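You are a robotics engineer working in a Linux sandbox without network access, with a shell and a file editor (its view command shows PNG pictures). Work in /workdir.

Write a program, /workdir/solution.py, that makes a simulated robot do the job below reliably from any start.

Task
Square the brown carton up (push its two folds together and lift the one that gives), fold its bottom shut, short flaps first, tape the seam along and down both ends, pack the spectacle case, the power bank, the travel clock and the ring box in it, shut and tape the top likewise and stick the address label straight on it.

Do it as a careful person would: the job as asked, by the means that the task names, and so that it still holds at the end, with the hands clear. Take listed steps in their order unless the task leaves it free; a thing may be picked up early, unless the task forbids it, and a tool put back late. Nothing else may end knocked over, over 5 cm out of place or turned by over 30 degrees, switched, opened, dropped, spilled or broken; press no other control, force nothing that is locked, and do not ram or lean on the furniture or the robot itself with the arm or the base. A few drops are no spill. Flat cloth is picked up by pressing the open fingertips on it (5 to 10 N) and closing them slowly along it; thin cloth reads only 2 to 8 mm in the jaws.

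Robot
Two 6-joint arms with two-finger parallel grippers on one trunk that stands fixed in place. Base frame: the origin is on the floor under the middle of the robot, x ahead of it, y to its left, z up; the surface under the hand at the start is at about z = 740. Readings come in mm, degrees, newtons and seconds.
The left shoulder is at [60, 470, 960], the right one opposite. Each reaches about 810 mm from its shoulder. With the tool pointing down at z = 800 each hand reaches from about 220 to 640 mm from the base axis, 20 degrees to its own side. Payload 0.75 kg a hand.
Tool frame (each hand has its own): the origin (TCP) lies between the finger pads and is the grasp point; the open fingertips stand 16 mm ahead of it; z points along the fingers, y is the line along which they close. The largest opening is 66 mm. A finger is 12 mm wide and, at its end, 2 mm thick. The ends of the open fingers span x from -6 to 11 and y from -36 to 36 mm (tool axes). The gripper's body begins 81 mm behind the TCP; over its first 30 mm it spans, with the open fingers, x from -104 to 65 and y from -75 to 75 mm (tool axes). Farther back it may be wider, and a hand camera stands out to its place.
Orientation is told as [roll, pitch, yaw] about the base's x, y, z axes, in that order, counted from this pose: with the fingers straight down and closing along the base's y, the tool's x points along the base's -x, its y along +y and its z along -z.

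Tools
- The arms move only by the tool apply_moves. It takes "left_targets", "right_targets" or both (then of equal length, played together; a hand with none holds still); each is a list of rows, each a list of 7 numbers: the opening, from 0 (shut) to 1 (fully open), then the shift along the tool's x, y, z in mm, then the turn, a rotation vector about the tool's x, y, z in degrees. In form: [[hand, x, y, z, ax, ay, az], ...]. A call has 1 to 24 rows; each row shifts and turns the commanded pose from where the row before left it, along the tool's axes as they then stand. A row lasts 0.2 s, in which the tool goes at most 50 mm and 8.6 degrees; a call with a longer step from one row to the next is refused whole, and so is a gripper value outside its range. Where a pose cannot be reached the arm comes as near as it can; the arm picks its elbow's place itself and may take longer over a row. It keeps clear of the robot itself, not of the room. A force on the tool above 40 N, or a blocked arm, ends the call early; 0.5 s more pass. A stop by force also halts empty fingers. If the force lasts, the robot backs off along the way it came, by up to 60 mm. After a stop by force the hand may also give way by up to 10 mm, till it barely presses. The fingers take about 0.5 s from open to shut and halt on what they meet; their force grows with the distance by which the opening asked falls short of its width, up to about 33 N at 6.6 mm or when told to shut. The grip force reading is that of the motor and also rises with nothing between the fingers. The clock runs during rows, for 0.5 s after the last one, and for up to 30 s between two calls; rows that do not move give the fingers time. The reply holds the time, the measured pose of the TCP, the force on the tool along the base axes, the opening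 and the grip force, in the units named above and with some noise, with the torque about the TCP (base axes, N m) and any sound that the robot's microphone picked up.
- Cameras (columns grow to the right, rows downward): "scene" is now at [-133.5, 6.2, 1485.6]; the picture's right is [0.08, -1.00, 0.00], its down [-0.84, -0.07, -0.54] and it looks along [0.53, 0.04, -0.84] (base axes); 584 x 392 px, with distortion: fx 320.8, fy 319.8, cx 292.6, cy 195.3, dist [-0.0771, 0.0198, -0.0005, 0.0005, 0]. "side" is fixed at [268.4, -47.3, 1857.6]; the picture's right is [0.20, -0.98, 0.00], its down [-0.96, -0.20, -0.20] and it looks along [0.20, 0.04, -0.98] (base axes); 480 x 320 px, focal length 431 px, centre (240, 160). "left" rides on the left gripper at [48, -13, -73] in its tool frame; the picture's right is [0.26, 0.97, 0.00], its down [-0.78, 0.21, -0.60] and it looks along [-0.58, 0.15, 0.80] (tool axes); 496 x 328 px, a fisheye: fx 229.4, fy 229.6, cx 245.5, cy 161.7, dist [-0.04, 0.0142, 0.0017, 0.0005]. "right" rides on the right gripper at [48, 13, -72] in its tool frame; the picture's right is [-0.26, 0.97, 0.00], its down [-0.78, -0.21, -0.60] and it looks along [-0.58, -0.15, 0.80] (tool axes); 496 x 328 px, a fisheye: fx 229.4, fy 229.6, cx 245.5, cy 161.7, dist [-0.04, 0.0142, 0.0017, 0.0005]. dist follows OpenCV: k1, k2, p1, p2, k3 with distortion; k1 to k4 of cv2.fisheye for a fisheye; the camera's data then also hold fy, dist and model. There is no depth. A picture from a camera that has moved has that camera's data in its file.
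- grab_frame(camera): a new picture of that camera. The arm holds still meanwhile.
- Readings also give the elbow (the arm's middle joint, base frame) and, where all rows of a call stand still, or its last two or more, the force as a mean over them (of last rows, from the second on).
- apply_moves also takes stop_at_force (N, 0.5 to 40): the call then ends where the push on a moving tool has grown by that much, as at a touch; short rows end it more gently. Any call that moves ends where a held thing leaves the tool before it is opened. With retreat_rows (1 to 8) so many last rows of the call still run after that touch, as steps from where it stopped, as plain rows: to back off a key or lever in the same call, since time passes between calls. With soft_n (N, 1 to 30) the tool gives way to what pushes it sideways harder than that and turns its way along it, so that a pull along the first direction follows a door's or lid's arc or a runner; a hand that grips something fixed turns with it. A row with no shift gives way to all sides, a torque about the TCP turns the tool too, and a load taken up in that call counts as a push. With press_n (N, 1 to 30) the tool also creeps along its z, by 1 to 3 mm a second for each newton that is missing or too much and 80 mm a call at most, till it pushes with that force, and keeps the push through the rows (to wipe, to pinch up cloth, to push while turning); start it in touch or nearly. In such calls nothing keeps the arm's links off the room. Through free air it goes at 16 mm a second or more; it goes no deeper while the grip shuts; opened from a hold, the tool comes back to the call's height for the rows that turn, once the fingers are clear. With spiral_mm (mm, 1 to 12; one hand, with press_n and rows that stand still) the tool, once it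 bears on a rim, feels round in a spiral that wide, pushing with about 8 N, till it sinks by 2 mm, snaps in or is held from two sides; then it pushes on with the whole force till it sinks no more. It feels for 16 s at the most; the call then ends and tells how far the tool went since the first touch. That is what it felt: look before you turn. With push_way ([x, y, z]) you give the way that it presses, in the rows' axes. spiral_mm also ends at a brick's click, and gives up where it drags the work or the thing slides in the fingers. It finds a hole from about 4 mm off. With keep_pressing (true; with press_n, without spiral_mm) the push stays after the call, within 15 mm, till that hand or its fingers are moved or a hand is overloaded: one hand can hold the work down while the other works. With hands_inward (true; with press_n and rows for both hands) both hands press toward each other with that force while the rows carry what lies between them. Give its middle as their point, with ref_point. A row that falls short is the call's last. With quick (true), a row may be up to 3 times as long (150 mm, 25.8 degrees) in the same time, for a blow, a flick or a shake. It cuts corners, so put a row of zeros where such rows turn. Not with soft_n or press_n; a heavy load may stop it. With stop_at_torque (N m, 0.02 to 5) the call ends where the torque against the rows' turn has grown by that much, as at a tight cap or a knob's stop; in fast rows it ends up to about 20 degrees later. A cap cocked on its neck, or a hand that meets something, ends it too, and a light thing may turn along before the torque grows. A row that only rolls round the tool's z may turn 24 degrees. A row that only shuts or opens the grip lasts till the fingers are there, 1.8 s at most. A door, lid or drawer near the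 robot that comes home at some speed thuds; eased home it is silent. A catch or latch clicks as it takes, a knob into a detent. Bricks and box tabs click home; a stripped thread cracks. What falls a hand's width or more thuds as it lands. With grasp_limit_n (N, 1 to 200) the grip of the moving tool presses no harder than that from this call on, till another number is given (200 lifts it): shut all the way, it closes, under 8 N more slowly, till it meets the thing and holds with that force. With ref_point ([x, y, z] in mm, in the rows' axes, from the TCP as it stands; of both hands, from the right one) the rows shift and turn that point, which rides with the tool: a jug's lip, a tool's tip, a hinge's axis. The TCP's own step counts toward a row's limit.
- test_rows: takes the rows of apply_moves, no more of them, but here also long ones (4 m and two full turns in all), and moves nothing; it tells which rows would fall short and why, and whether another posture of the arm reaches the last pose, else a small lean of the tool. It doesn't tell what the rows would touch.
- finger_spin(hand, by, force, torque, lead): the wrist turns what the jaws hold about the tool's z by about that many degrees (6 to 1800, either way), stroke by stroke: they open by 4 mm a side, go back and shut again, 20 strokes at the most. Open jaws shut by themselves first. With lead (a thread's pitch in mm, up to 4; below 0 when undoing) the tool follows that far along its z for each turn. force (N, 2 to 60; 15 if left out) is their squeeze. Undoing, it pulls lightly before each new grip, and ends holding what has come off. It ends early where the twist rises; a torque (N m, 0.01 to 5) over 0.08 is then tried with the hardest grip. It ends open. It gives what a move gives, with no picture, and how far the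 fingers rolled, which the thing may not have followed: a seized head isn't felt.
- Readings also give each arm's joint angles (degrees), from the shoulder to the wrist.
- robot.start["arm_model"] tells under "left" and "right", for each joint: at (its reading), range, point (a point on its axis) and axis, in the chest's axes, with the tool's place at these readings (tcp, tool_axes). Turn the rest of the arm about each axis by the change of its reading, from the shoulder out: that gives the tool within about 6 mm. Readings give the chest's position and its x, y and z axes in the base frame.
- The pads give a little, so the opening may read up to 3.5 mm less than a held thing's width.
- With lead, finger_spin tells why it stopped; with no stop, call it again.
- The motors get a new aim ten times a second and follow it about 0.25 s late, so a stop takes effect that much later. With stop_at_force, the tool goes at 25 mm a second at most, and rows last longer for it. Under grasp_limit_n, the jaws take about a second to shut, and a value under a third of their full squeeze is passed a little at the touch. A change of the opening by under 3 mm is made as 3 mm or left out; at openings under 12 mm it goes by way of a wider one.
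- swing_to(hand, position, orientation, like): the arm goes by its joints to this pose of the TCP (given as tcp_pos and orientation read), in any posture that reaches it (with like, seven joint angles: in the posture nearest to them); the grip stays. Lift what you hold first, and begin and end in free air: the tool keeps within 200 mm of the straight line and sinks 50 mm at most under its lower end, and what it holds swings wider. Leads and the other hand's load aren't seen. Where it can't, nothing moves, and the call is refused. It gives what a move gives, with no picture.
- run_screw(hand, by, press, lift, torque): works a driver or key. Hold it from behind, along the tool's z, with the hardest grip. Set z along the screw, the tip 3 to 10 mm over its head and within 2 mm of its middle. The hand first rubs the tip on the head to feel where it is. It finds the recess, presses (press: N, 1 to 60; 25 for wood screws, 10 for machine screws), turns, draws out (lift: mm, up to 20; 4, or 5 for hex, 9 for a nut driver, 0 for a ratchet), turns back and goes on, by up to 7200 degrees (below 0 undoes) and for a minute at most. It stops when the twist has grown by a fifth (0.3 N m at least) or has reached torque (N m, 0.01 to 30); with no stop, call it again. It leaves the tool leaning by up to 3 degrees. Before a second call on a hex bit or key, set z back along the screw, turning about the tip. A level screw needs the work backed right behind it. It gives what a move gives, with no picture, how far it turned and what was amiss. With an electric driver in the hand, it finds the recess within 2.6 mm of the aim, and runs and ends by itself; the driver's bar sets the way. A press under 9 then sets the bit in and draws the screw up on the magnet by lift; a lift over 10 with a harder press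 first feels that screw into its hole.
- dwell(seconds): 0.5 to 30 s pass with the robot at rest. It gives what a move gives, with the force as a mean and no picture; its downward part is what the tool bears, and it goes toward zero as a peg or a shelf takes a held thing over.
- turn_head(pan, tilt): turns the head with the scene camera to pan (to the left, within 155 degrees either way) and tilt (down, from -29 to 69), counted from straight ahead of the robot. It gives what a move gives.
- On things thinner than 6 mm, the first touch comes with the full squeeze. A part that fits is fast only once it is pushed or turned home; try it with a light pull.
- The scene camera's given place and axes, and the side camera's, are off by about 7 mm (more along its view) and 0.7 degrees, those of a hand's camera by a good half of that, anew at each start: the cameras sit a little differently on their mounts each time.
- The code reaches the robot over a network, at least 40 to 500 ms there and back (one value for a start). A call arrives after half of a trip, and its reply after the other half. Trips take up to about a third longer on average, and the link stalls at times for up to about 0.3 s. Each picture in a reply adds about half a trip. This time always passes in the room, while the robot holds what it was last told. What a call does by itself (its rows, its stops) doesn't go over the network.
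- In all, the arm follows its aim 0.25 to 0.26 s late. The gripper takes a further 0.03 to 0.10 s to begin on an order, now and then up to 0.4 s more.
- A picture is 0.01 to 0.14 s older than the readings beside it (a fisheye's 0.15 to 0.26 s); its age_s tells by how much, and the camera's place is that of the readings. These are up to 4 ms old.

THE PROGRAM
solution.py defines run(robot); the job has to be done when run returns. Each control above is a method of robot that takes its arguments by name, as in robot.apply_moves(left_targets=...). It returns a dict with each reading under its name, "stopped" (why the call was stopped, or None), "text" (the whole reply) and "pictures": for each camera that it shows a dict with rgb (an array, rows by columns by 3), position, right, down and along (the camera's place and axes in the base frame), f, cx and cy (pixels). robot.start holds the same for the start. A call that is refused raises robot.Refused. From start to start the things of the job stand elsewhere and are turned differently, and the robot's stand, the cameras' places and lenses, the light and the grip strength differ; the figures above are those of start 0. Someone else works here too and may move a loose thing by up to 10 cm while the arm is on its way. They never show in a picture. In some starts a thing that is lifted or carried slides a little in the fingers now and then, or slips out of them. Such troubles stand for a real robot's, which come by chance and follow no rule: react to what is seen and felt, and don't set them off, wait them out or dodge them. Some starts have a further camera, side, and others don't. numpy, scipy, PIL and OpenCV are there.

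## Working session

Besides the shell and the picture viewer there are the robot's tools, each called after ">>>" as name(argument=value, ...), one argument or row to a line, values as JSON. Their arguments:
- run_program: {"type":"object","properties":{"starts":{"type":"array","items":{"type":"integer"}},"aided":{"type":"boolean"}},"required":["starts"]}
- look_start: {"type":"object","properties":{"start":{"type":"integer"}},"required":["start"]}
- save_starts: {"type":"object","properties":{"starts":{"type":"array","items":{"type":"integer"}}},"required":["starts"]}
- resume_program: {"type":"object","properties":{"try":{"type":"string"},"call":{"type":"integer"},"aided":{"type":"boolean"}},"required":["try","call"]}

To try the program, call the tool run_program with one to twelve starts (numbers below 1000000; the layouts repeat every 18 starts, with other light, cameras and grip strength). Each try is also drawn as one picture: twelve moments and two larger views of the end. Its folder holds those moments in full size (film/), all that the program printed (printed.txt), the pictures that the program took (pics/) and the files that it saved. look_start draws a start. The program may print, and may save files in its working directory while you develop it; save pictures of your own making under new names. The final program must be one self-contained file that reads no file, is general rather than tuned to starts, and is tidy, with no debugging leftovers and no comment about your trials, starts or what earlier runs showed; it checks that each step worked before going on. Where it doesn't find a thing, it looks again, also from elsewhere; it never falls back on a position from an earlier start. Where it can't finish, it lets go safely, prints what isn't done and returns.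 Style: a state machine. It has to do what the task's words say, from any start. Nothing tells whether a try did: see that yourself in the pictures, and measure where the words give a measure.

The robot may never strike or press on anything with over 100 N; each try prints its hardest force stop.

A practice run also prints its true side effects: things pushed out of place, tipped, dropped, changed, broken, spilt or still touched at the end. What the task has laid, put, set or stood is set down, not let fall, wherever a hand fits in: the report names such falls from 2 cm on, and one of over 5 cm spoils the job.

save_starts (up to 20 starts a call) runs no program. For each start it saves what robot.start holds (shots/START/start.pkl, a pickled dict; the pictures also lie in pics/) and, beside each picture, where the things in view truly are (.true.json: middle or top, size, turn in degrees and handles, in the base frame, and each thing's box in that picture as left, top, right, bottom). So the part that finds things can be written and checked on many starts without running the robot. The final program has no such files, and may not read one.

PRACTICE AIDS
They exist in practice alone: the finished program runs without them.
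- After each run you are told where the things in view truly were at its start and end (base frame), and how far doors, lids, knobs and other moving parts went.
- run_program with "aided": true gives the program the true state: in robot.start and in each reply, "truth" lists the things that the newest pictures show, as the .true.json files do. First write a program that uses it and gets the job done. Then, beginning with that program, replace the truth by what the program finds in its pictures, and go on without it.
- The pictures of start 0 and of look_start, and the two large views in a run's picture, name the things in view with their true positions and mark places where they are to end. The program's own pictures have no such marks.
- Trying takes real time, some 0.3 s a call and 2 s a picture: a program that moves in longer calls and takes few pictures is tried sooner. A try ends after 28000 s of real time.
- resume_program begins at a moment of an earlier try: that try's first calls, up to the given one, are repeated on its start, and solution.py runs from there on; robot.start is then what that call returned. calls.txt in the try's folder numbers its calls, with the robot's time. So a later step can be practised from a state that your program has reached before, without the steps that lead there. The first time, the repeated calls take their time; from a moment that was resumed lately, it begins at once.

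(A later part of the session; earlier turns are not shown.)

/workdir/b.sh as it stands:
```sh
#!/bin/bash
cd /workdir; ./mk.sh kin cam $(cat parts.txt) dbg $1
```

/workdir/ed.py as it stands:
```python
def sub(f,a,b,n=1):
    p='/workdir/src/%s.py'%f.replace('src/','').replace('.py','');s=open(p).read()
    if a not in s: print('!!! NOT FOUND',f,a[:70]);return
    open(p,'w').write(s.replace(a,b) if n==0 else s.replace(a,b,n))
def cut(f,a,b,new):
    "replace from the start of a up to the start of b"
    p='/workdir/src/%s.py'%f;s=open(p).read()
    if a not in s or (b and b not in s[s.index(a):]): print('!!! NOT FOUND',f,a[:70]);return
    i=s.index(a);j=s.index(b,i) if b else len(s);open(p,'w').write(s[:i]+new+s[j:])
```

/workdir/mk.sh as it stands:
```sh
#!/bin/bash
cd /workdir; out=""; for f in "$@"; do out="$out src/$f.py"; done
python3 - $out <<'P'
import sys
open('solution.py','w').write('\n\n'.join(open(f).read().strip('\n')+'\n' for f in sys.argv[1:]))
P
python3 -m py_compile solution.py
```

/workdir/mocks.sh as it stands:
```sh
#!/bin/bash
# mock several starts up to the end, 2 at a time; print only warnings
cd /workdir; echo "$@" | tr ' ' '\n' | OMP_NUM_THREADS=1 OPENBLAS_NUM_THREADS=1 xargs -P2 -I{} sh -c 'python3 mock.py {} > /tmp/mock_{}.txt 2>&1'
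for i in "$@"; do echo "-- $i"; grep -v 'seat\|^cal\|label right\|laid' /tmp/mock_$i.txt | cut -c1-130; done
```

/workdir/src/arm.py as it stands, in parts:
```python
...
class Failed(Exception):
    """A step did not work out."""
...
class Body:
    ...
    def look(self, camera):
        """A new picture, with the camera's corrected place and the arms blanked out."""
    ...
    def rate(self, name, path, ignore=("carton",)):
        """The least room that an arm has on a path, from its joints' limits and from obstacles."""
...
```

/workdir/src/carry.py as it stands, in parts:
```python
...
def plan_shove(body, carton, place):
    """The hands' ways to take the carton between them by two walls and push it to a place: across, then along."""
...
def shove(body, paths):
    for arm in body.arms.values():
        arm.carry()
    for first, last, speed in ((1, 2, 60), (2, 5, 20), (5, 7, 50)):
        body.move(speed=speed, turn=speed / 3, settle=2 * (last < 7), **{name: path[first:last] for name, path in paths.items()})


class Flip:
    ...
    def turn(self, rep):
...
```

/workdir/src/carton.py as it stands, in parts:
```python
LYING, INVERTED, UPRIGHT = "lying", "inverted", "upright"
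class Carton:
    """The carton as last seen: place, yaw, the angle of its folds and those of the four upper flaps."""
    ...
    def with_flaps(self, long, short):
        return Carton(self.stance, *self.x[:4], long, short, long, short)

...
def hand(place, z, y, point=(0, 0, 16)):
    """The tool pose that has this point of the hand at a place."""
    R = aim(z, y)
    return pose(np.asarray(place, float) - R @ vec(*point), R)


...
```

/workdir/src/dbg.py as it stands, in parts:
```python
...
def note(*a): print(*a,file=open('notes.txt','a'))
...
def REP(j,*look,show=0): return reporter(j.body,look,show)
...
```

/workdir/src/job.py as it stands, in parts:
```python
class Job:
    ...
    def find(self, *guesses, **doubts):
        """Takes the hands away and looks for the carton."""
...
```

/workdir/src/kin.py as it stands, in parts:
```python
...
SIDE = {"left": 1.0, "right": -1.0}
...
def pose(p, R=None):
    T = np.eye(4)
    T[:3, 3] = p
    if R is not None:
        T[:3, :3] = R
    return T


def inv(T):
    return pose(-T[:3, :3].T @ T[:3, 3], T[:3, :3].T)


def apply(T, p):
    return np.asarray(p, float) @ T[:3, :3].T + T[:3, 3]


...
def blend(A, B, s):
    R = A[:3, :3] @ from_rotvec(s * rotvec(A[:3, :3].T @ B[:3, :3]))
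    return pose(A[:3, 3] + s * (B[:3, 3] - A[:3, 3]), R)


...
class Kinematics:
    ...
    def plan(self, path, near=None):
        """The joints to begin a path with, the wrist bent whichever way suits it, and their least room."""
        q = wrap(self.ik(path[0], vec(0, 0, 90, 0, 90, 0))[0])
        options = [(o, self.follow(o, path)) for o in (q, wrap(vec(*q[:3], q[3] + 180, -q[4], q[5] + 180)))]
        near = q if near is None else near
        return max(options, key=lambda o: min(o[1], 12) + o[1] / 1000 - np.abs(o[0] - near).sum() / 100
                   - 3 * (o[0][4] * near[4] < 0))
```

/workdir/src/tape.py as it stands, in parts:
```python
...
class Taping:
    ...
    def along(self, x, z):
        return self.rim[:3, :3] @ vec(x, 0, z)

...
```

```bash
cd /workdir && grep -H "was moved\|moved" runs/*/printed.txt | cut -c1-150 | tail -40; ls runs | tail -15
```

```text
runs/057_start16/printed.txt:Refused: it found no way there; nothing moved
runs/092_start21/printed.txt:FAILED tape: the carton was moved 278
runs/092_start31/printed.txt:FAILED stand: the carton was moved 107
runs/094_start29/printed.txt:FAILED peel_label: the label was moved 605
runs/094_start29/printed.txt:FAILED peel_label: the label was moved 631
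runs/094_start49/printed.txt:FAILED take_good: the power bank was moved 412
runs/094_start49/printed.txt:FAILED peel_label: the label was moved 701
runs/094_start49/printed.txt:FAILED peel_label: the label was moved 712
runs/094_start52/printed.txt:FAILED take_good: the spectacle case was moved 305
095_start63
095_start65
095_start66
095_start67
095_start69
095_start70
096_start54
097_start54
097_start55
097_start57
097_start58
097_start59
097_start63
097_start65
097_start70
```

```bash
cd /workdir && cat > /tmp/p1.py <<'EOF'
from ed import sub,cut
sub('job','''        way.turn(REP(self))
        self.find(*self.outcomes, self.carton, shear=1, flaps=3)
        return "take_good" if self.carton.stance == UPRIGHT else "flip"
''','''        way.turn(REP(self))
        return self.check_flip()

    def check_flip(self):
        """The carton has the same outline either way up, but the tape tells which way it stands."""
        carton = self.find(*self.outcomes, Carton(UPRIGHT, *self.carton.x[:3]), shear=1, flaps=3)
        unturned = Carton(INVERTED, *carton.x[:4]).with_flaps(90, 90)
        if not shows_tape(self.body.look("scene"), unturned.rim, SEAM):
            return "take_good"
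        self.carton = unturned
        return "flip"
''')
sub('job','''        if state != "start":
            self.find(self.carton, *self.outcomes, shear=12 if state == "square" else 3, flaps=6)
        if state == "flip" and self.carton.stance == UPRIGHT:
            return "take_good"
''','''        if state == "flip":
            return self.check_flip()
        if state != "start":
            self.find(self.carton, *self.outcomes, shear=12 if state == "square" else 3, flaps=6)
''')
sub('tape','''def shows_tape(''','''SEAM = [(x, 0, 2) for x in range(-105, 106, 21)]


def shows_tape(''')
sub('tape','''([(x, 0, 2) for x in range(-105, 106, 21)], ends[1])''','''(SEAM, ends[1])''')
EOF
python3 /tmp/p1.py; ./b.sh e48; ls runs/097_start59/k_*; time python3 mock.py 097_start59 187; cat /tmp/mk/notes.txt | tail -50
```

```text
runs/097_start59/k_None_662.pkl
runs/097_start59/k_bench_136.pkl
runs/097_start59/k_bench_150.pkl
runs/097_start59/k_bench_473.pkl
runs/097_start59/k_bench_488.pkl
runs/097_start59/k_check_tape_282.pkl
runs/097_start59/k_check_tape_612.pkl
runs/097_start59/k_flip_292.pkl
runs/097_start59/k_flip_318.pkl
runs/097_start59/k_fold_long_187.pkl
runs/097_start59/k_fold_long_511.pkl
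runs/097_start59/k_fold_short_150.pkl
runs/097_start59/k_fold_short_488.pkl
runs/097_start59/k_lay_gun_270.pkl
runs/097_start59/k_lay_gun_601.pkl
runs/097_start59/k_lay_label_636.pkl
runs/097_start59/k_peel_label_622.pkl
runs/097_start59/k_smooth_label_646.pkl
runs/097_start59/k_square_104.pkl
runs/097_start59/k_square_51.pkl
runs/097_start59/k_square_74.pkl
runs/097_start59/k_stand_104.pkl
runs/097_start59/k_stand_120.pkl
runs/097_start59/k_stand_136.pkl
runs/097_start59/k_stow_338.pkl
runs/097_start59/k_stow_376.pkl
runs/097_start59/k_stow_417.pkl
runs/097_start59/k_stow_456.pkl
runs/097_start59/k_take_good_318.pkl
runs/097_start59/k_take_good_357.pkl
runs/097_start59/k_take_good_396.pkl
runs/097_start59/k_take_good_436.pkl
runs/097_start59/k_take_gun_206.pkl
runs/097_start59/k_take_gun_534.pkl
runs/097_start59/k_tape_221.pkl
runs/097_start59/k_tape_550.pkl
resumed 097_start59/k_fold_long_187.pkl 0.2
TIGHT 196 right -32 carton 0 [ 46 -18 145 -21 -16  16]
(0, 0, 0) [0 0 0]
TIGHT 204 right -32 carton 0 [ 50 -19 145  -9 -15   7]
(75, -55, 18) [0 0 0]
(0, 0, 0) [0 0 0]
TIGHT 230 right -32 carton 0 [ 50 -19 145  -9 -15   7]
(-15, 90, -20) [0 0 0]
TIGHT 251 right -31 carton 1 [ 69 -17 144  43 -19 -32]
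(0, 0, 0) [0 0 0]
TIGHT 258 right -32 carton 0 [ 50 -19 145  -9 -15   7]
(95, 30, 10) [0 0 0]
(0, 0, 0) [0 0 0]
mock done t=711 calls=99
== flip 689
  shove left True 15
  shove right True 15
  see 384 -14 168 90 89 90 90 90 0.98/102
== flip 697
  shove left True 15
  shove right True 15
  see 383 -16 168 90 0.99/109
TIGHT 700 right -8 carton 16 [ 57 -12 149  10 -16  -8]
  see 384 -14 168 90 0.97/100
TIGHT 708 right -8 carton 16 [ 57 -12 149  11 -15  -8]
  see 362 -83 143 90 1.00/103
== flip 705
  see 363 -81 143 90 1.00/98
== flip 713
  see 362 -83 143 90 1.00/88
  see 363 -81 143 90 0.99/82
  see 383 -16 168 90 89 90 90 90 1.00/110
== flip 731
  see 384 -14 168 90 89 90 90 89 0.98/102
== flip 739
  shove left True 7
  shove right True 15
  see 368 -100 152 92 0.99/129
  see 362 -82 143 92 1.00/165
  shove left True 11
  shove right True 15
  see 362 -82 143 92 1.00/140
  see 437 -137 161 92 0.93/137
  shove left True -62
  shove right True 15
  see 437 -137 161 92 0.93/137
  see 362 -82 143 92 1.00/165
  shove left True -83
  shove right True 15
  see 362 -82 143 92 1.00/155
TIGHT 236 right -20 wall 12 [ 70 -25 150  78 -30 -53]
  see 347 8 123 92 1.00/127
  shove left True -8
  shove right True 7
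  see 347 8 123 92 1.00/98
  see 362 -82 143 92 1.00/166
  shove left True 11
  shove right True 15
  see 362 -82 143 92 1.00/141
  see 457 -52 153 91 1.00/136
  shove left True -27
  shove right True 15
  see 457 -52 153 91 1.00/126
  see 362 -82 143 91 1.00/166
real	0m55.771s
user	0m57.156s
sys	0m5.803s
```

```bash
cd /workdir && cat src/kin.py | sed -n 60,182p
```

```text
    z = unit(z)
    y = unit(np.asarray(y, float) - z * np.dot(y, z))
    return np.column_stack([np.cross(y, z), y, z])


def blend(A, B, s):
    R = A[:3, :3] @ from_rotvec(s * rotvec(A[:3, :3].T @ B[:3, :3]))
    return pose(A[:3, 3] + s * (B[:3, 3] - A[:3, 3]), R)


def distance(A, B):
    """Millimetres between two poses, a degree counting as four."""
    return max(np.linalg.norm(A[:3, 3] - B[:3, 3]), 4 * np.linalg.norm(rotvec(A[:3, :3].T @ B[:3, :3])))


def sincos(degrees):
    return math.sin(math.radians(degrees)), math.cos(math.radians(degrees))


def shifted(T, by):
    return pose(T[:3, 3] + by, T[:3, :3])


def wrap(a, period=360.0):
    return (a + period / 2) % period - period / 2


UPPER, FORE, HAND = vec(59.55, 0, 300.0), 300.0, 199.8
LOW = vec(-175, -104, 2, -175, -105, -175)
HIGH = vec(175, 70, 170, 175, 126, 175)
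FLANGE = np.column_stack([-Z, Y, X])


class Kinematics:
    """One arm; joints are waist, shoulder, elbow, forearm roll, wrist pitch, wrist roll."""

    def __init__(self, name, error=(0, 0, 0, 0, 0)):
        self.shoulder = vec(60, 470 * SIDE[name], 960) + error[:3]
        self.tilt = from_rotvec((*error[3:], 0))
        s = -SIDE[name]
        self.sign = vec(s, 1, 1, s, 1, s)

    def chain(self, q):
        a = np.asarray(q) * self.sign
        R1 = self.tilt @ rot(Z, a[0])
        R2 = R1 @ rot(Y, a[1])
        R3 = R2 @ rot(Y, a[2] - 90)
        R4 = R3 @ rot(X, a[3])
        R5 = R4 @ rot(Y, a[4])
        R6 = R5 @ rot(X, a[5])
        elbow = self.shoulder + R2 @ UPPER
        wrist = elbow + FORE * R3[:, 0]
        points = [self.shoulder, self.shoulder, elbow, wrist, wrist, wrist]
        axes = np.array([R1[:, 2], R1[:, 1], R1[:, 1], R3[:, 0], R4[:, 1], R5[:, 0]]) * self.sign[:, None]
        return pose(wrist + HAND * R6[:, 0], R6 @ FLANGE), points, axes

    def fk(self, q):
        return self.chain(q)[0]

    def jacobian(self, q):
        T, points, axes = self.chain(q)
        return np.vstack([np.cross(axes, T[:3, 3] - np.array(points)).T, axes.T])

    def effort(self, q, loads):
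        """The joint torques that bear the arm itself and these forces, given with their places on the tool."""
        T, points, axes = self.chain(q)
        acting = [(apply(T, (-5, 0, -110)), 8.3 * Z, 6), ((points[2] + points[3]) / 2, 8.8 * Z, 3),
                  ((points[1] + points[2]) / 2, 7.8 * Z, 2)] + [(apply(T, p), force, 6) for p, force in loads]
        return sum((np.cross(p - np.array(points), force) * axes).sum(1) * (np.arange(6) < joints)
                   for p, force, joints in acting) / 1000

    def ik(self, T, near):
        """The elbow-up joints nearest to near, and by how many mm the wrist is out of reach."""
        w = (T[:3, 3] - HAND * T[:3, 2] - self.shoulder) @ self.tilt
        a0 = math.degrees(math.atan2(w[1], w[0]))
        r, L = math.hypot(w[0], w[1]), np.linalg.norm(UPPER)
        d = math.hypot(r, w[2])
        short = max(0.0, d - (L + FORE - 3))
        d -= short
        lift = math.atan2(w[2], r) + math.acos(np.clip((L * L + d * d - FORE ** 2) / (2 * L * d), -1, 1))
        inner = math.acos(np.clip((L * L + FORE ** 2 - d * d) / (2 * L * FORE), -1, 1))
        lean = math.degrees(math.atan2(UPPER[0], UPPER[2]))
        a1 = 90 - math.degrees(lift) - lean
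        a2 = 180 - math.degrees(inner) + lean
        M = (self.tilt @ rot(Z, a0) @ rot(Y, a1 + a2 - 90)).T @ T[:3, :3] @ FLANGE.T
        a4 = math.degrees(math.acos(np.clip(M[0, 0], -1, 1)))
        a3 = math.degrees(math.atan2(M[1, 0], -M[2, 0]))
        a5 = math.degrees(math.atan2(M[0, 1], M[0, 2]))
        options = [vec(a0, a1, a2, a3, a4, a5), vec(a0, a1, a2, a3 + 180, -a4, a5 + 180)]
        options = [near + wrap(o * self.sign - near) for o in options]
        return min(options, key=lambda o: np.abs(o - near).sum()), short

    def lifted(self, q, up, back):
        """These joints with the wrist raised and drawn toward the shoulder."""
        T, joints, _ = self.chain(q)
        out = unit((joints[3] - self.shoulder) * vec(1, 1, 0))
        raised = self.ik(shifted(T, up * Z - back * out), q)[0]
        return np.r_[raised[:2], np.clip(raised[2], 30, 162), q[3:]]

    def reach(self, T):
        """By how many mm the arm is short of full stretch at this pose."""
        return np.linalg.norm(UPPER) + FORE - np.linalg.norm(T[:3, 3] - HAND * T[:3, 2] - self.shoulder)

    def room(self, q, T):
        """How far, in degrees or mm, these joints are from a limit, full stretch or a straight wrist."""
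        return min(self.reach(T), abs(q[4]), *(q - LOW), *(HIGH - q))

    def follow(self, q, path):
        """The least room on the way through these poses, starting from the joints q."""
        least = self.room(q, path[0])
        for A, B in zip(path, path[1:]):
            for T in (blend(A, B, s) for s in np.linspace(0, 1, 2 + int(distance(A, B) / 30))[1:]):
                q = self.ik(T, q)[0]
                least = min(least, self.room(q, T))
        return least

    def plan(self, path, near=None):
        """The joints to begin a path with, the wrist bent whichever way suits it, and their least room."""
        q = wrap(self.ik(path[0], vec(0, 0, 90, 0, 90, 0))[0])
        options = [(o, self.follow(o, path)) for o in (q, wrap(vec(*q[:3], q[3] + 180, -q[4], q[5] + 180)))]
        near = q if near is None else near
        return max(options, key=lambda o: min(o[1], 12) + o[1] / 1000 - np.abs(o[0] - near).sum() / 100
                   - 3 * (o[0][4] * near[4] < 0))
```

```bash
cd /workdir && cat > /tmp/p2.py <<'EOF'
from ed import sub,cut
sub('carry','''for dip in (0.7, 0.45) for flip in (1, -1)]''','''for dip in (1.45, 1.0, 0.6) for flip in (1, -1)]''')
sub('carry','''min(body.rate(name, path), 15), path)''','''min(body.rate(name, path), 20), path)''')
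sub('carry','''note('  shove', name, across, round(room))''','''note('  shove', name, across, round(room), [round(body.rate(name, p)) for p in options], body.arms[name].kin.plan(path)[0].round())''')
EOF
python3 /tmp/p2.py; ./b.sh e48; rm /tmp/mk/notes.txt; time python3 mock.py 097_start59 206; grep -v see /tmp/mk/notes.txt | tail -50
```

```text
resumed 097_start59/k_take_gun_206.pkl 0.4
TIGHT 215 right -26 carton 6 [ 46 -15 149 -15 -24  10]
(0, 0, 0) [0 0 0]
TIGHT 223 right -25 carton 6 [ 50 -16 149  -6 -23   4]
(75, -55, 18) [0 0 0]
(0, 0, 0) [0 0 0]
TIGHT 249 right -26 carton 6 [ 50 -16 149  -6 -23   4]
(-15, 90, -20) [0 0 0]
TIGHT 270 right -26 carton 6 [ 69 -14 147  33 -26 -22]
(0, 0, 0) [0 0 0]
TIGHT 278 right -26 carton 6 [ 50 -16 149  -6 -23   4]
(95, 30, 10) [0 0 0]
(0, 0, 0) [0 0 0]
mock done t=766 calls=102
  shove left True 9 [6, 6, 9, 9, 6, 6] [38. 44. 60. 47. 73. 87.]
  shove right True 18 [7, 7, 5, 5, 3, 18] [ 32.  -7. 151. -56. -32.  35.]
  shove left True 15 [15, 15, 14, 14, 10, 10] [39. 52. 40. 35. 87. 91.]
  shove right True 18 [0, 6, -85, 3, -1, 18] [ 50.  -8. 152.  -6. -23.   4.]
  shove left True -63 [-72, -72, -67, -67, -63, -63] [35. 55. 47. 61. 70. 88.]
  shove right True 17 [15, 15, 17, 17, 9, 10] [ 16.   3. 127.  64.  41.  77.]
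  shove left True -71 [-71, -71, -78, -78, -85, -85] [39. 52. 40. 35. 87. 91.]
  shove right True 18 [-56, 6, -40, 3, -48, 18] [ 50.  -8. 152.  -6. -23.   4.]
TIGHT 255 right -18 wall 14 [ 71 -24 152  68 -35 -43]
  shove left True 5 [5, 5, -2, -2, -11, -11] [ 35.  59.  26.  33. 107.  74.]
  shove right True 13 [10, 10, 10, 10, -9, 13] [ 83.  11. 127.  85. -41. -52.]
ROOM left 5 [ 35.  59.  26.  33. 107.  74.]
  shove left True 15 [15, 15, 14, 14, 10, 10] [39. 52. 40. 35. 87. 91.]
  shove right True 18 [0, 6, -109, 3, -1, 18] [ 50.  -8. 152.  -6. -23.   4.]
  shove left True -28 [-38, -38, -33, -33, -28, -28] [26. 61. 35. 59. 88. 84.]
  shove right True 20 [11, 11, 12, 12, 9, 20] [ 30.   9. 130. -67. -31.  45.]
real	0m58.325s
user	0m57.418s
sys	0m6.623s
```

```bash
cd /workdir && cat > /tmp/p2.py <<'EOF'
from ed import sub,cut
sub('carry','''for dip in (1.45, 1.0, 0.6) for flip in (1, -1)]''','''for dip in (0.3, 0.6, 1.0) for flip in (1, -1)]''')
sub('carry','''[(0, 25, 60), (0, 16, 0), (0, 0, 0), (0.5, 0, 0), (1, 0, 0), (1, 12, 2), (1, 25, 60)]''','''[(0, 22, 45), (0, 16, 0), (0, 0, 0), (0.5, 0, 0), (1, 0, 0), (1, 12, 2), (1, 22, 60)]''')
EOF
python3 /tmp/p2.py; ./b.sh e48; rm /tmp/mk/notes.txt; time python3 mock.py 097_start59 206; grep -v see /tmp/mk/notes.txt | tail -50
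```

```text
resumed 097_start59/k_take_gun_206.pkl 0.4
TIGHT 215 right -27 carton -3 [ 47 -11 147 -15 -23  10]
(0, 0, 0) [0 0 0]
TIGHT 223 right -31 carton 1 [ 50 -13 149  -5 -28   3]
(75, -55, 18) [0 0 0]
(0, 0, 0) [0 0 0]
TIGHT 249 right -31 carton 1 [ 50 -13 149  -5 -28   3]
(-15, 90, -20) [0 0 0]
ROOM left 1 [ 32.  65.  23.  43. 109.  74.]
TIGHT 271 right -28 carton 0 [ 69 -12 146  33 -26 -22]
(0, 0, 0) [0 0 0]
TIGHT 279 right -31 carton 1 [ 50 -13 149  -5 -28   3]
(95, 30, 10) [0 0 0]
(0, 0, 0) [0 0 0]
mock done t=766 calls=103
  shove left True 9 [0, 0, 6, 6, 9, 9] [38. 45. 61. 47. 71. 86.]
  shove right True 18 [2, 6, 3, 18, 5, 5] [ 33.  -3. 151. -50. -34.  28.]
  shove left True 14 [4, 4, 10, 10, 14, 14] [37. 53. 46. 45. 84. 84.]
  shove right True 18 [-2, 4, -1, 18, 2, 2] [ 50.  -4. 152.  -5. -28.   3.]
  shove left True -62 [-62, -62, -63, -63, -67, -67] [33. 59. 52. 79. 71. 73.]
  shove right True 17 [-27, 4, 9, 10, 17, 17] [ 16.   5. 128.  67.  39.  73.]
  shove left True -77 [-91, -91, -84, -84, -77, -77] [37. 53. 46. 45. 84. 84.]
  shove right True 18 [-25, 12, -48, 18, -93, 2] [ 50.  -4. 152.  -5. -28.   3.]
TIGHT 255 right -15 wall 17 [ 71 -23 152  68 -34 -43]
  shove left True 1 [-17, -17, -8, -8, 1, 1] [ 32.  65.  23.  43. 109.  74.]
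  shove right True 13 [-42, -14, -9, 13, 10, 10] [ 83.  13. 127.  81. -41. -48.]
  shove left True 14 [4, 4, 10, 10, 14, 14] [37. 53. 46. 45. 84. 84.]
  shove right True 18 [-2, 12, -1, 18, 2, 2] [ 50.  -4. 152.  -5. -28.   3.]
  shove left True -27 [-27, -27, -28, -28, -33, -33] [24. 66. 38. 73. 89. 76.]
  shove right True 20 [-13, 4, 9, 20, 12, 12] [ 30.  12. 130. -63. -32.  40.]
real	0m58.533s
user	0m59.915s
sys	0m6.658s
```

```bash
cd /workdir && cat > /tmp/p2.py <<'EOF'
from ed import sub,cut
cut('carry','''def plan_shove''','''def shove(''','''def plan_shove(body, carton, place):
    """The hands' ways to take the carton between them by two walls and push it to a place: across, then along."""
    goal = Carton(carton.stance, *place).frame
    off = apply(inv(goal), carton.middle)
    across = abs(carton.yaw - place[2]) > 2.5 or abs(off[1]) > 7
    goal, half = (goal @ pose(off * X), 88) if across else (goal, 123)
    height, paths = -22 if carton.stance == INVERTED else 5, {}
    stages = [(0, 22, 70), (0, 16, 0), (0, 0, 0), (0.5, 0, 0), (1, 0, 0), (1, 12, 2), (1, 22, 70)]
    for name, side in SIDE.items():
        normal, options = -side * Y if across else side * X, []
        for way in (askew * np.cross(Z, normal) - normal - dip * Z for dip in (0.7, 1.3) for askew in (0, 0.6, -0.6)):
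            for y in (np.cross(way, normal), np.cross(normal, way)):
                path = [blend(carton.frame, goal, share) @ hand(normal * (half + out) + (height + up) * Z, way, y)
                        for share, out, up in stages]
                wrist = body.arms[name].kin.plan(path)[0][4]
                options.append((min(body.rate(name, path), 20 if wrist > 0 else 5), path))
        room, path = max(options, key=lambda option: option[0])
        note('  shove', name, across, round(room), [round(p[0]) for p in options], body.arms[name].kin.plan(path)[0].round())
        if room > 0:
            paths[name] = path
    if not paths:
        raise Failed("the carton is out of reach")
    return paths


''')
EOF
python3 /tmp/p2.py; grep -n "def shove" src/carry.py; ./b.sh e48; rm /tmp/mk/notes.txt; time python3 mock.py 097_start59 206; grep -v see /tmp/mk/notes.txt | tail -50
```

```text
90:def shove(body, paths):
resumed 097_start59/k_take_gun_206.pkl 0.4
(0, 0, 0) [0 0 0]
(75, -55, 18) [0 0 0]
(0, 0, 0) [0 0 0]
(-15, 90, -20) [0 0 0]
(0, 0, 0) [0 0 0]
(95, 30, 10) [0 0 0]
(0, 0, 0) [0 0 0]
mock done t=710 calls=79
  shove left True 20 [8, 8, -79, -79, 5, 20, 5, 5, -66, -66, 20, 20] [40. 29. 94. 79. 39. 26.]
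  shove right True 20 [5, 5, 5, 5, 20, 20, 4, 4, 16, 5, 20, 20] [ 18.   3. 134.  77.  58. -80.]
  shove left True 20 [12, 12, -65, -65, 5, 20, 15, 15, -53, -53, 20, 20] [36. 33. 86. 72. 51. 27.]
  shove right True 20 [5, -1, 9, 9, 20, 20, 2, 1, 6, 5, 20, 20] [ 28.  -2. 141.  92.  45. -81.]
  shove left True 11 [-65, -65, -158, -158, 5, 11, -73, -73, -144, -144, 2, 2] [41. 36. 81. 73. 32. 39.]
  shove right True 20 [16, 20, 5, 5, 20, 20, 14, 14, 4, -135, 20, 20] [ 12.   3. 131.  80.  46.  60.]
  shove left True 7 [-84, -84, -164, -164, 7, 7, -75, -75, -139, -139, -2, -2] [  36.   33.   86.   72.   51. -153.]
  shove right True 20 [5, -64, 13, 9, 20, 18, 2, -68, 20, 20, 9, 5] [ 67.  -6. 133. -57.  35.  49.]
TIGHT 238 right -14 carton 16 [ 62  -7 129 -51  40  44]
  shove left True 20 [-9, -9, -86, -86, 5, 20, 1, 1, -62, -62, 20, 20] [27. 40. 72. 61. 77. 21.]
  shove right True 20 [7, 4, 10, 9, 5, 5, 8, 8, 20, 20, 1, -79] [ 83.  18. 100. -48.  64.  65.]
TIGHT 257 right -20 carton 12 [ 70  -3 123 -47  51  48]
  shove left True 20 [12, 12, -65, -65, 5, 20, 15, 15, -53, -53, 20, 20] [36. 33. 86. 72. 51. 27.]
  shove right True 20 [5, -1, 13, 13, 20, 20, 2, 1, 18, 18, 20, 20] [ 28.  -2. 141.  92.  45. -81.]
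  shove left True 19 [-31, -31, -123, -123, 15, 19, -39, -39, -110, -110, 19, 19] [29. 36. 80. 70. 50. 31.]
  shove right True 20 [5, 18, 5, 5, 20, 20, 9, 9, 10, 5, 20, 20] [ 21.  19. 110.  73.  59. -70.]
real	0m59.607s
user	1m2.126s
sys	0m7.024s
```

>>> resume_program(
  try="097_start59",
  call=206,
)

```text
start 59: the program ran to its end; ended at 1357 s after 335 calls; force stops 1, the hardest at 40 N; side effects: none; picture: runs/098_start59/film.png
truly, at the start (base frame, mm): spectacle case middle [405.0, 270.0, 757.0], turned -96.0 degrees; brown carton inside top [420.0, 17.0, 828.0], turned -99.0 degrees; power bank middle [525.0, 428.0, 751.0], turned -51.0 degrees; travel clock middle [404.0, 424.0, 753.0], turned -155.0 degrees; ring box middle [604.0, 244.0, 757.0], turned -149.0 degrees; address label middle [719.0, -375.0, 815.0], turned -99.0 degrees; brown carton back bottom flap middle [344.0, -143.0, 752.0], turned to 0.0 degrees (shut 90.0, open 0.0); brown carton front bottom flap middle [371.0, 25.0, 742.0], turned to 0.0 degrees (shut 90.0, open 0.0); brown carton left bottom flap middle [381.0, 59.0, 749.0], turned to 0.0 degrees (shut 90.0, open 0.0); brown carton back wall middle [436.0, -158.0, 752.0], turned to 178.0 degrees (shut 90.0, open 0.0); brown carton left wall middle [469.0, 45.0, 749.0], turned to 2.0 degrees (shut 90.0, open 0.0); brown carton back top flap middle [529.0, -173.0, 752.0], turned to 0.0 degrees (shut 90.0, open 0.0); brown carton front top flap middle [556.0, -5.0, 742.0], turned to 0.0 degrees (shut 90.0, open 0.0); brown carton left top flap middle [558.0, 30.0, 749.0], turned to 0.0 degrees (shut 90.0, open 0.0)
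truly, at the end (base frame, mm): brown carton middle [308.0, -154.0, 876.0], turned -34.0 degrees; spectacle case middle [405.0, 270.0, 757.0], turned -96.0 degrees; brown carton inside top [357.0, -82.0, 921.0], turned -34.0 degrees; power bank middle [525.0, 428.0, 751.0], turned -51.0 degrees; travel clock middle [404.0, 424.0, 753.0], turned -155.0 degrees; ring box middle [604.0, 244.0, 757.0], turned -149.0 degrees; address label middle [719.0, -375.0, 815.0], turned -99.0 degrees
truly, parts that move: brown carton back bottom flap turns from 90 (shut) to 0 (open) degrees: 0 at the start, -14.7 to 90.3 on the way, 52.6 at the end; brown carton front bottom flap turns from 90 (shut) to 0 (open) degrees: 0 at the start, -10 to 90.3 on the way, 52.5 at the end; brown carton left bottom flap turns from 90 (shut) to 0 (open) degrees: 0 at the start, -1.4 to 149.6 on the way, 90.5 at the end; brown carton back wall turns from 90 (shut) to 0 (open) degrees: 178 at the start, 45.1 to 178 on the way, 92.3 at the end; brown carton left wall turns from 90 (shut) to 0 (open) degrees: 2 at the start, 2 to 134.9 on the way, 87.7 at the end; brown carton back top flap turns from 90 (shut) to 0 (open) degrees: 0 at the start, -0.6 to 2.3 on the way, 0.2 at the end; brown carton front top flap turns from 90 (shut) to 0 (open) degrees: 0 at the start, -1.3 to 1.4 on the way, 0.5 at the end; brown carton left top flap turns from 90 (shut) to 0 (open) degrees: 0 at the start, 0 to 0 on the way, -0 at the end
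resumed 097_start59/k_take_gun_206.pkl 0.4
(0, 0, 0) [-11  -9  -1]
(75, -55, 18) [-73  13  -1] [-70  19  -1] [ 2 -9  2]
(0, 0, 0) [ 43 -55   0] [ 51 -46   0] [-7 -4  3]
(-15, 90, -20) [ 31 -66  -1] [ 37 -64  -1] [-5  2  3]
(0, 0, 0) [-39  18   0] [-36  20  -1] [-9 -1  3]
(95, 30, 10) [-55  13  -1] [-53  19  -1] [  0 -11   2] [ -5 -13   0]
(0, 0, 0) [ 42 -47  -1] [ 47 -43   0] [-6 -3  3]
```

```bash
cd /workdir && python3 - <<'EOF'
from ed import sub
sub('carry','abs(off[1]) > 7','abs(off[1]) > 9')
sub('carry',''', [round(p[0]) for p in options], body.arms[name].kin.plan(path)[0].round())''',''')''')
EOF
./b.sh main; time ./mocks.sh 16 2
```

```text
-- 16
TIGHT 98 right -13 carton 6 [ 67 -14 153 -93  36 131]
done
mock done t=1205 calls=565
-- 2
done
mock done t=1195 calls=564
real	4m0.554s
user	6m36.815s
sys	0m47.247s
```

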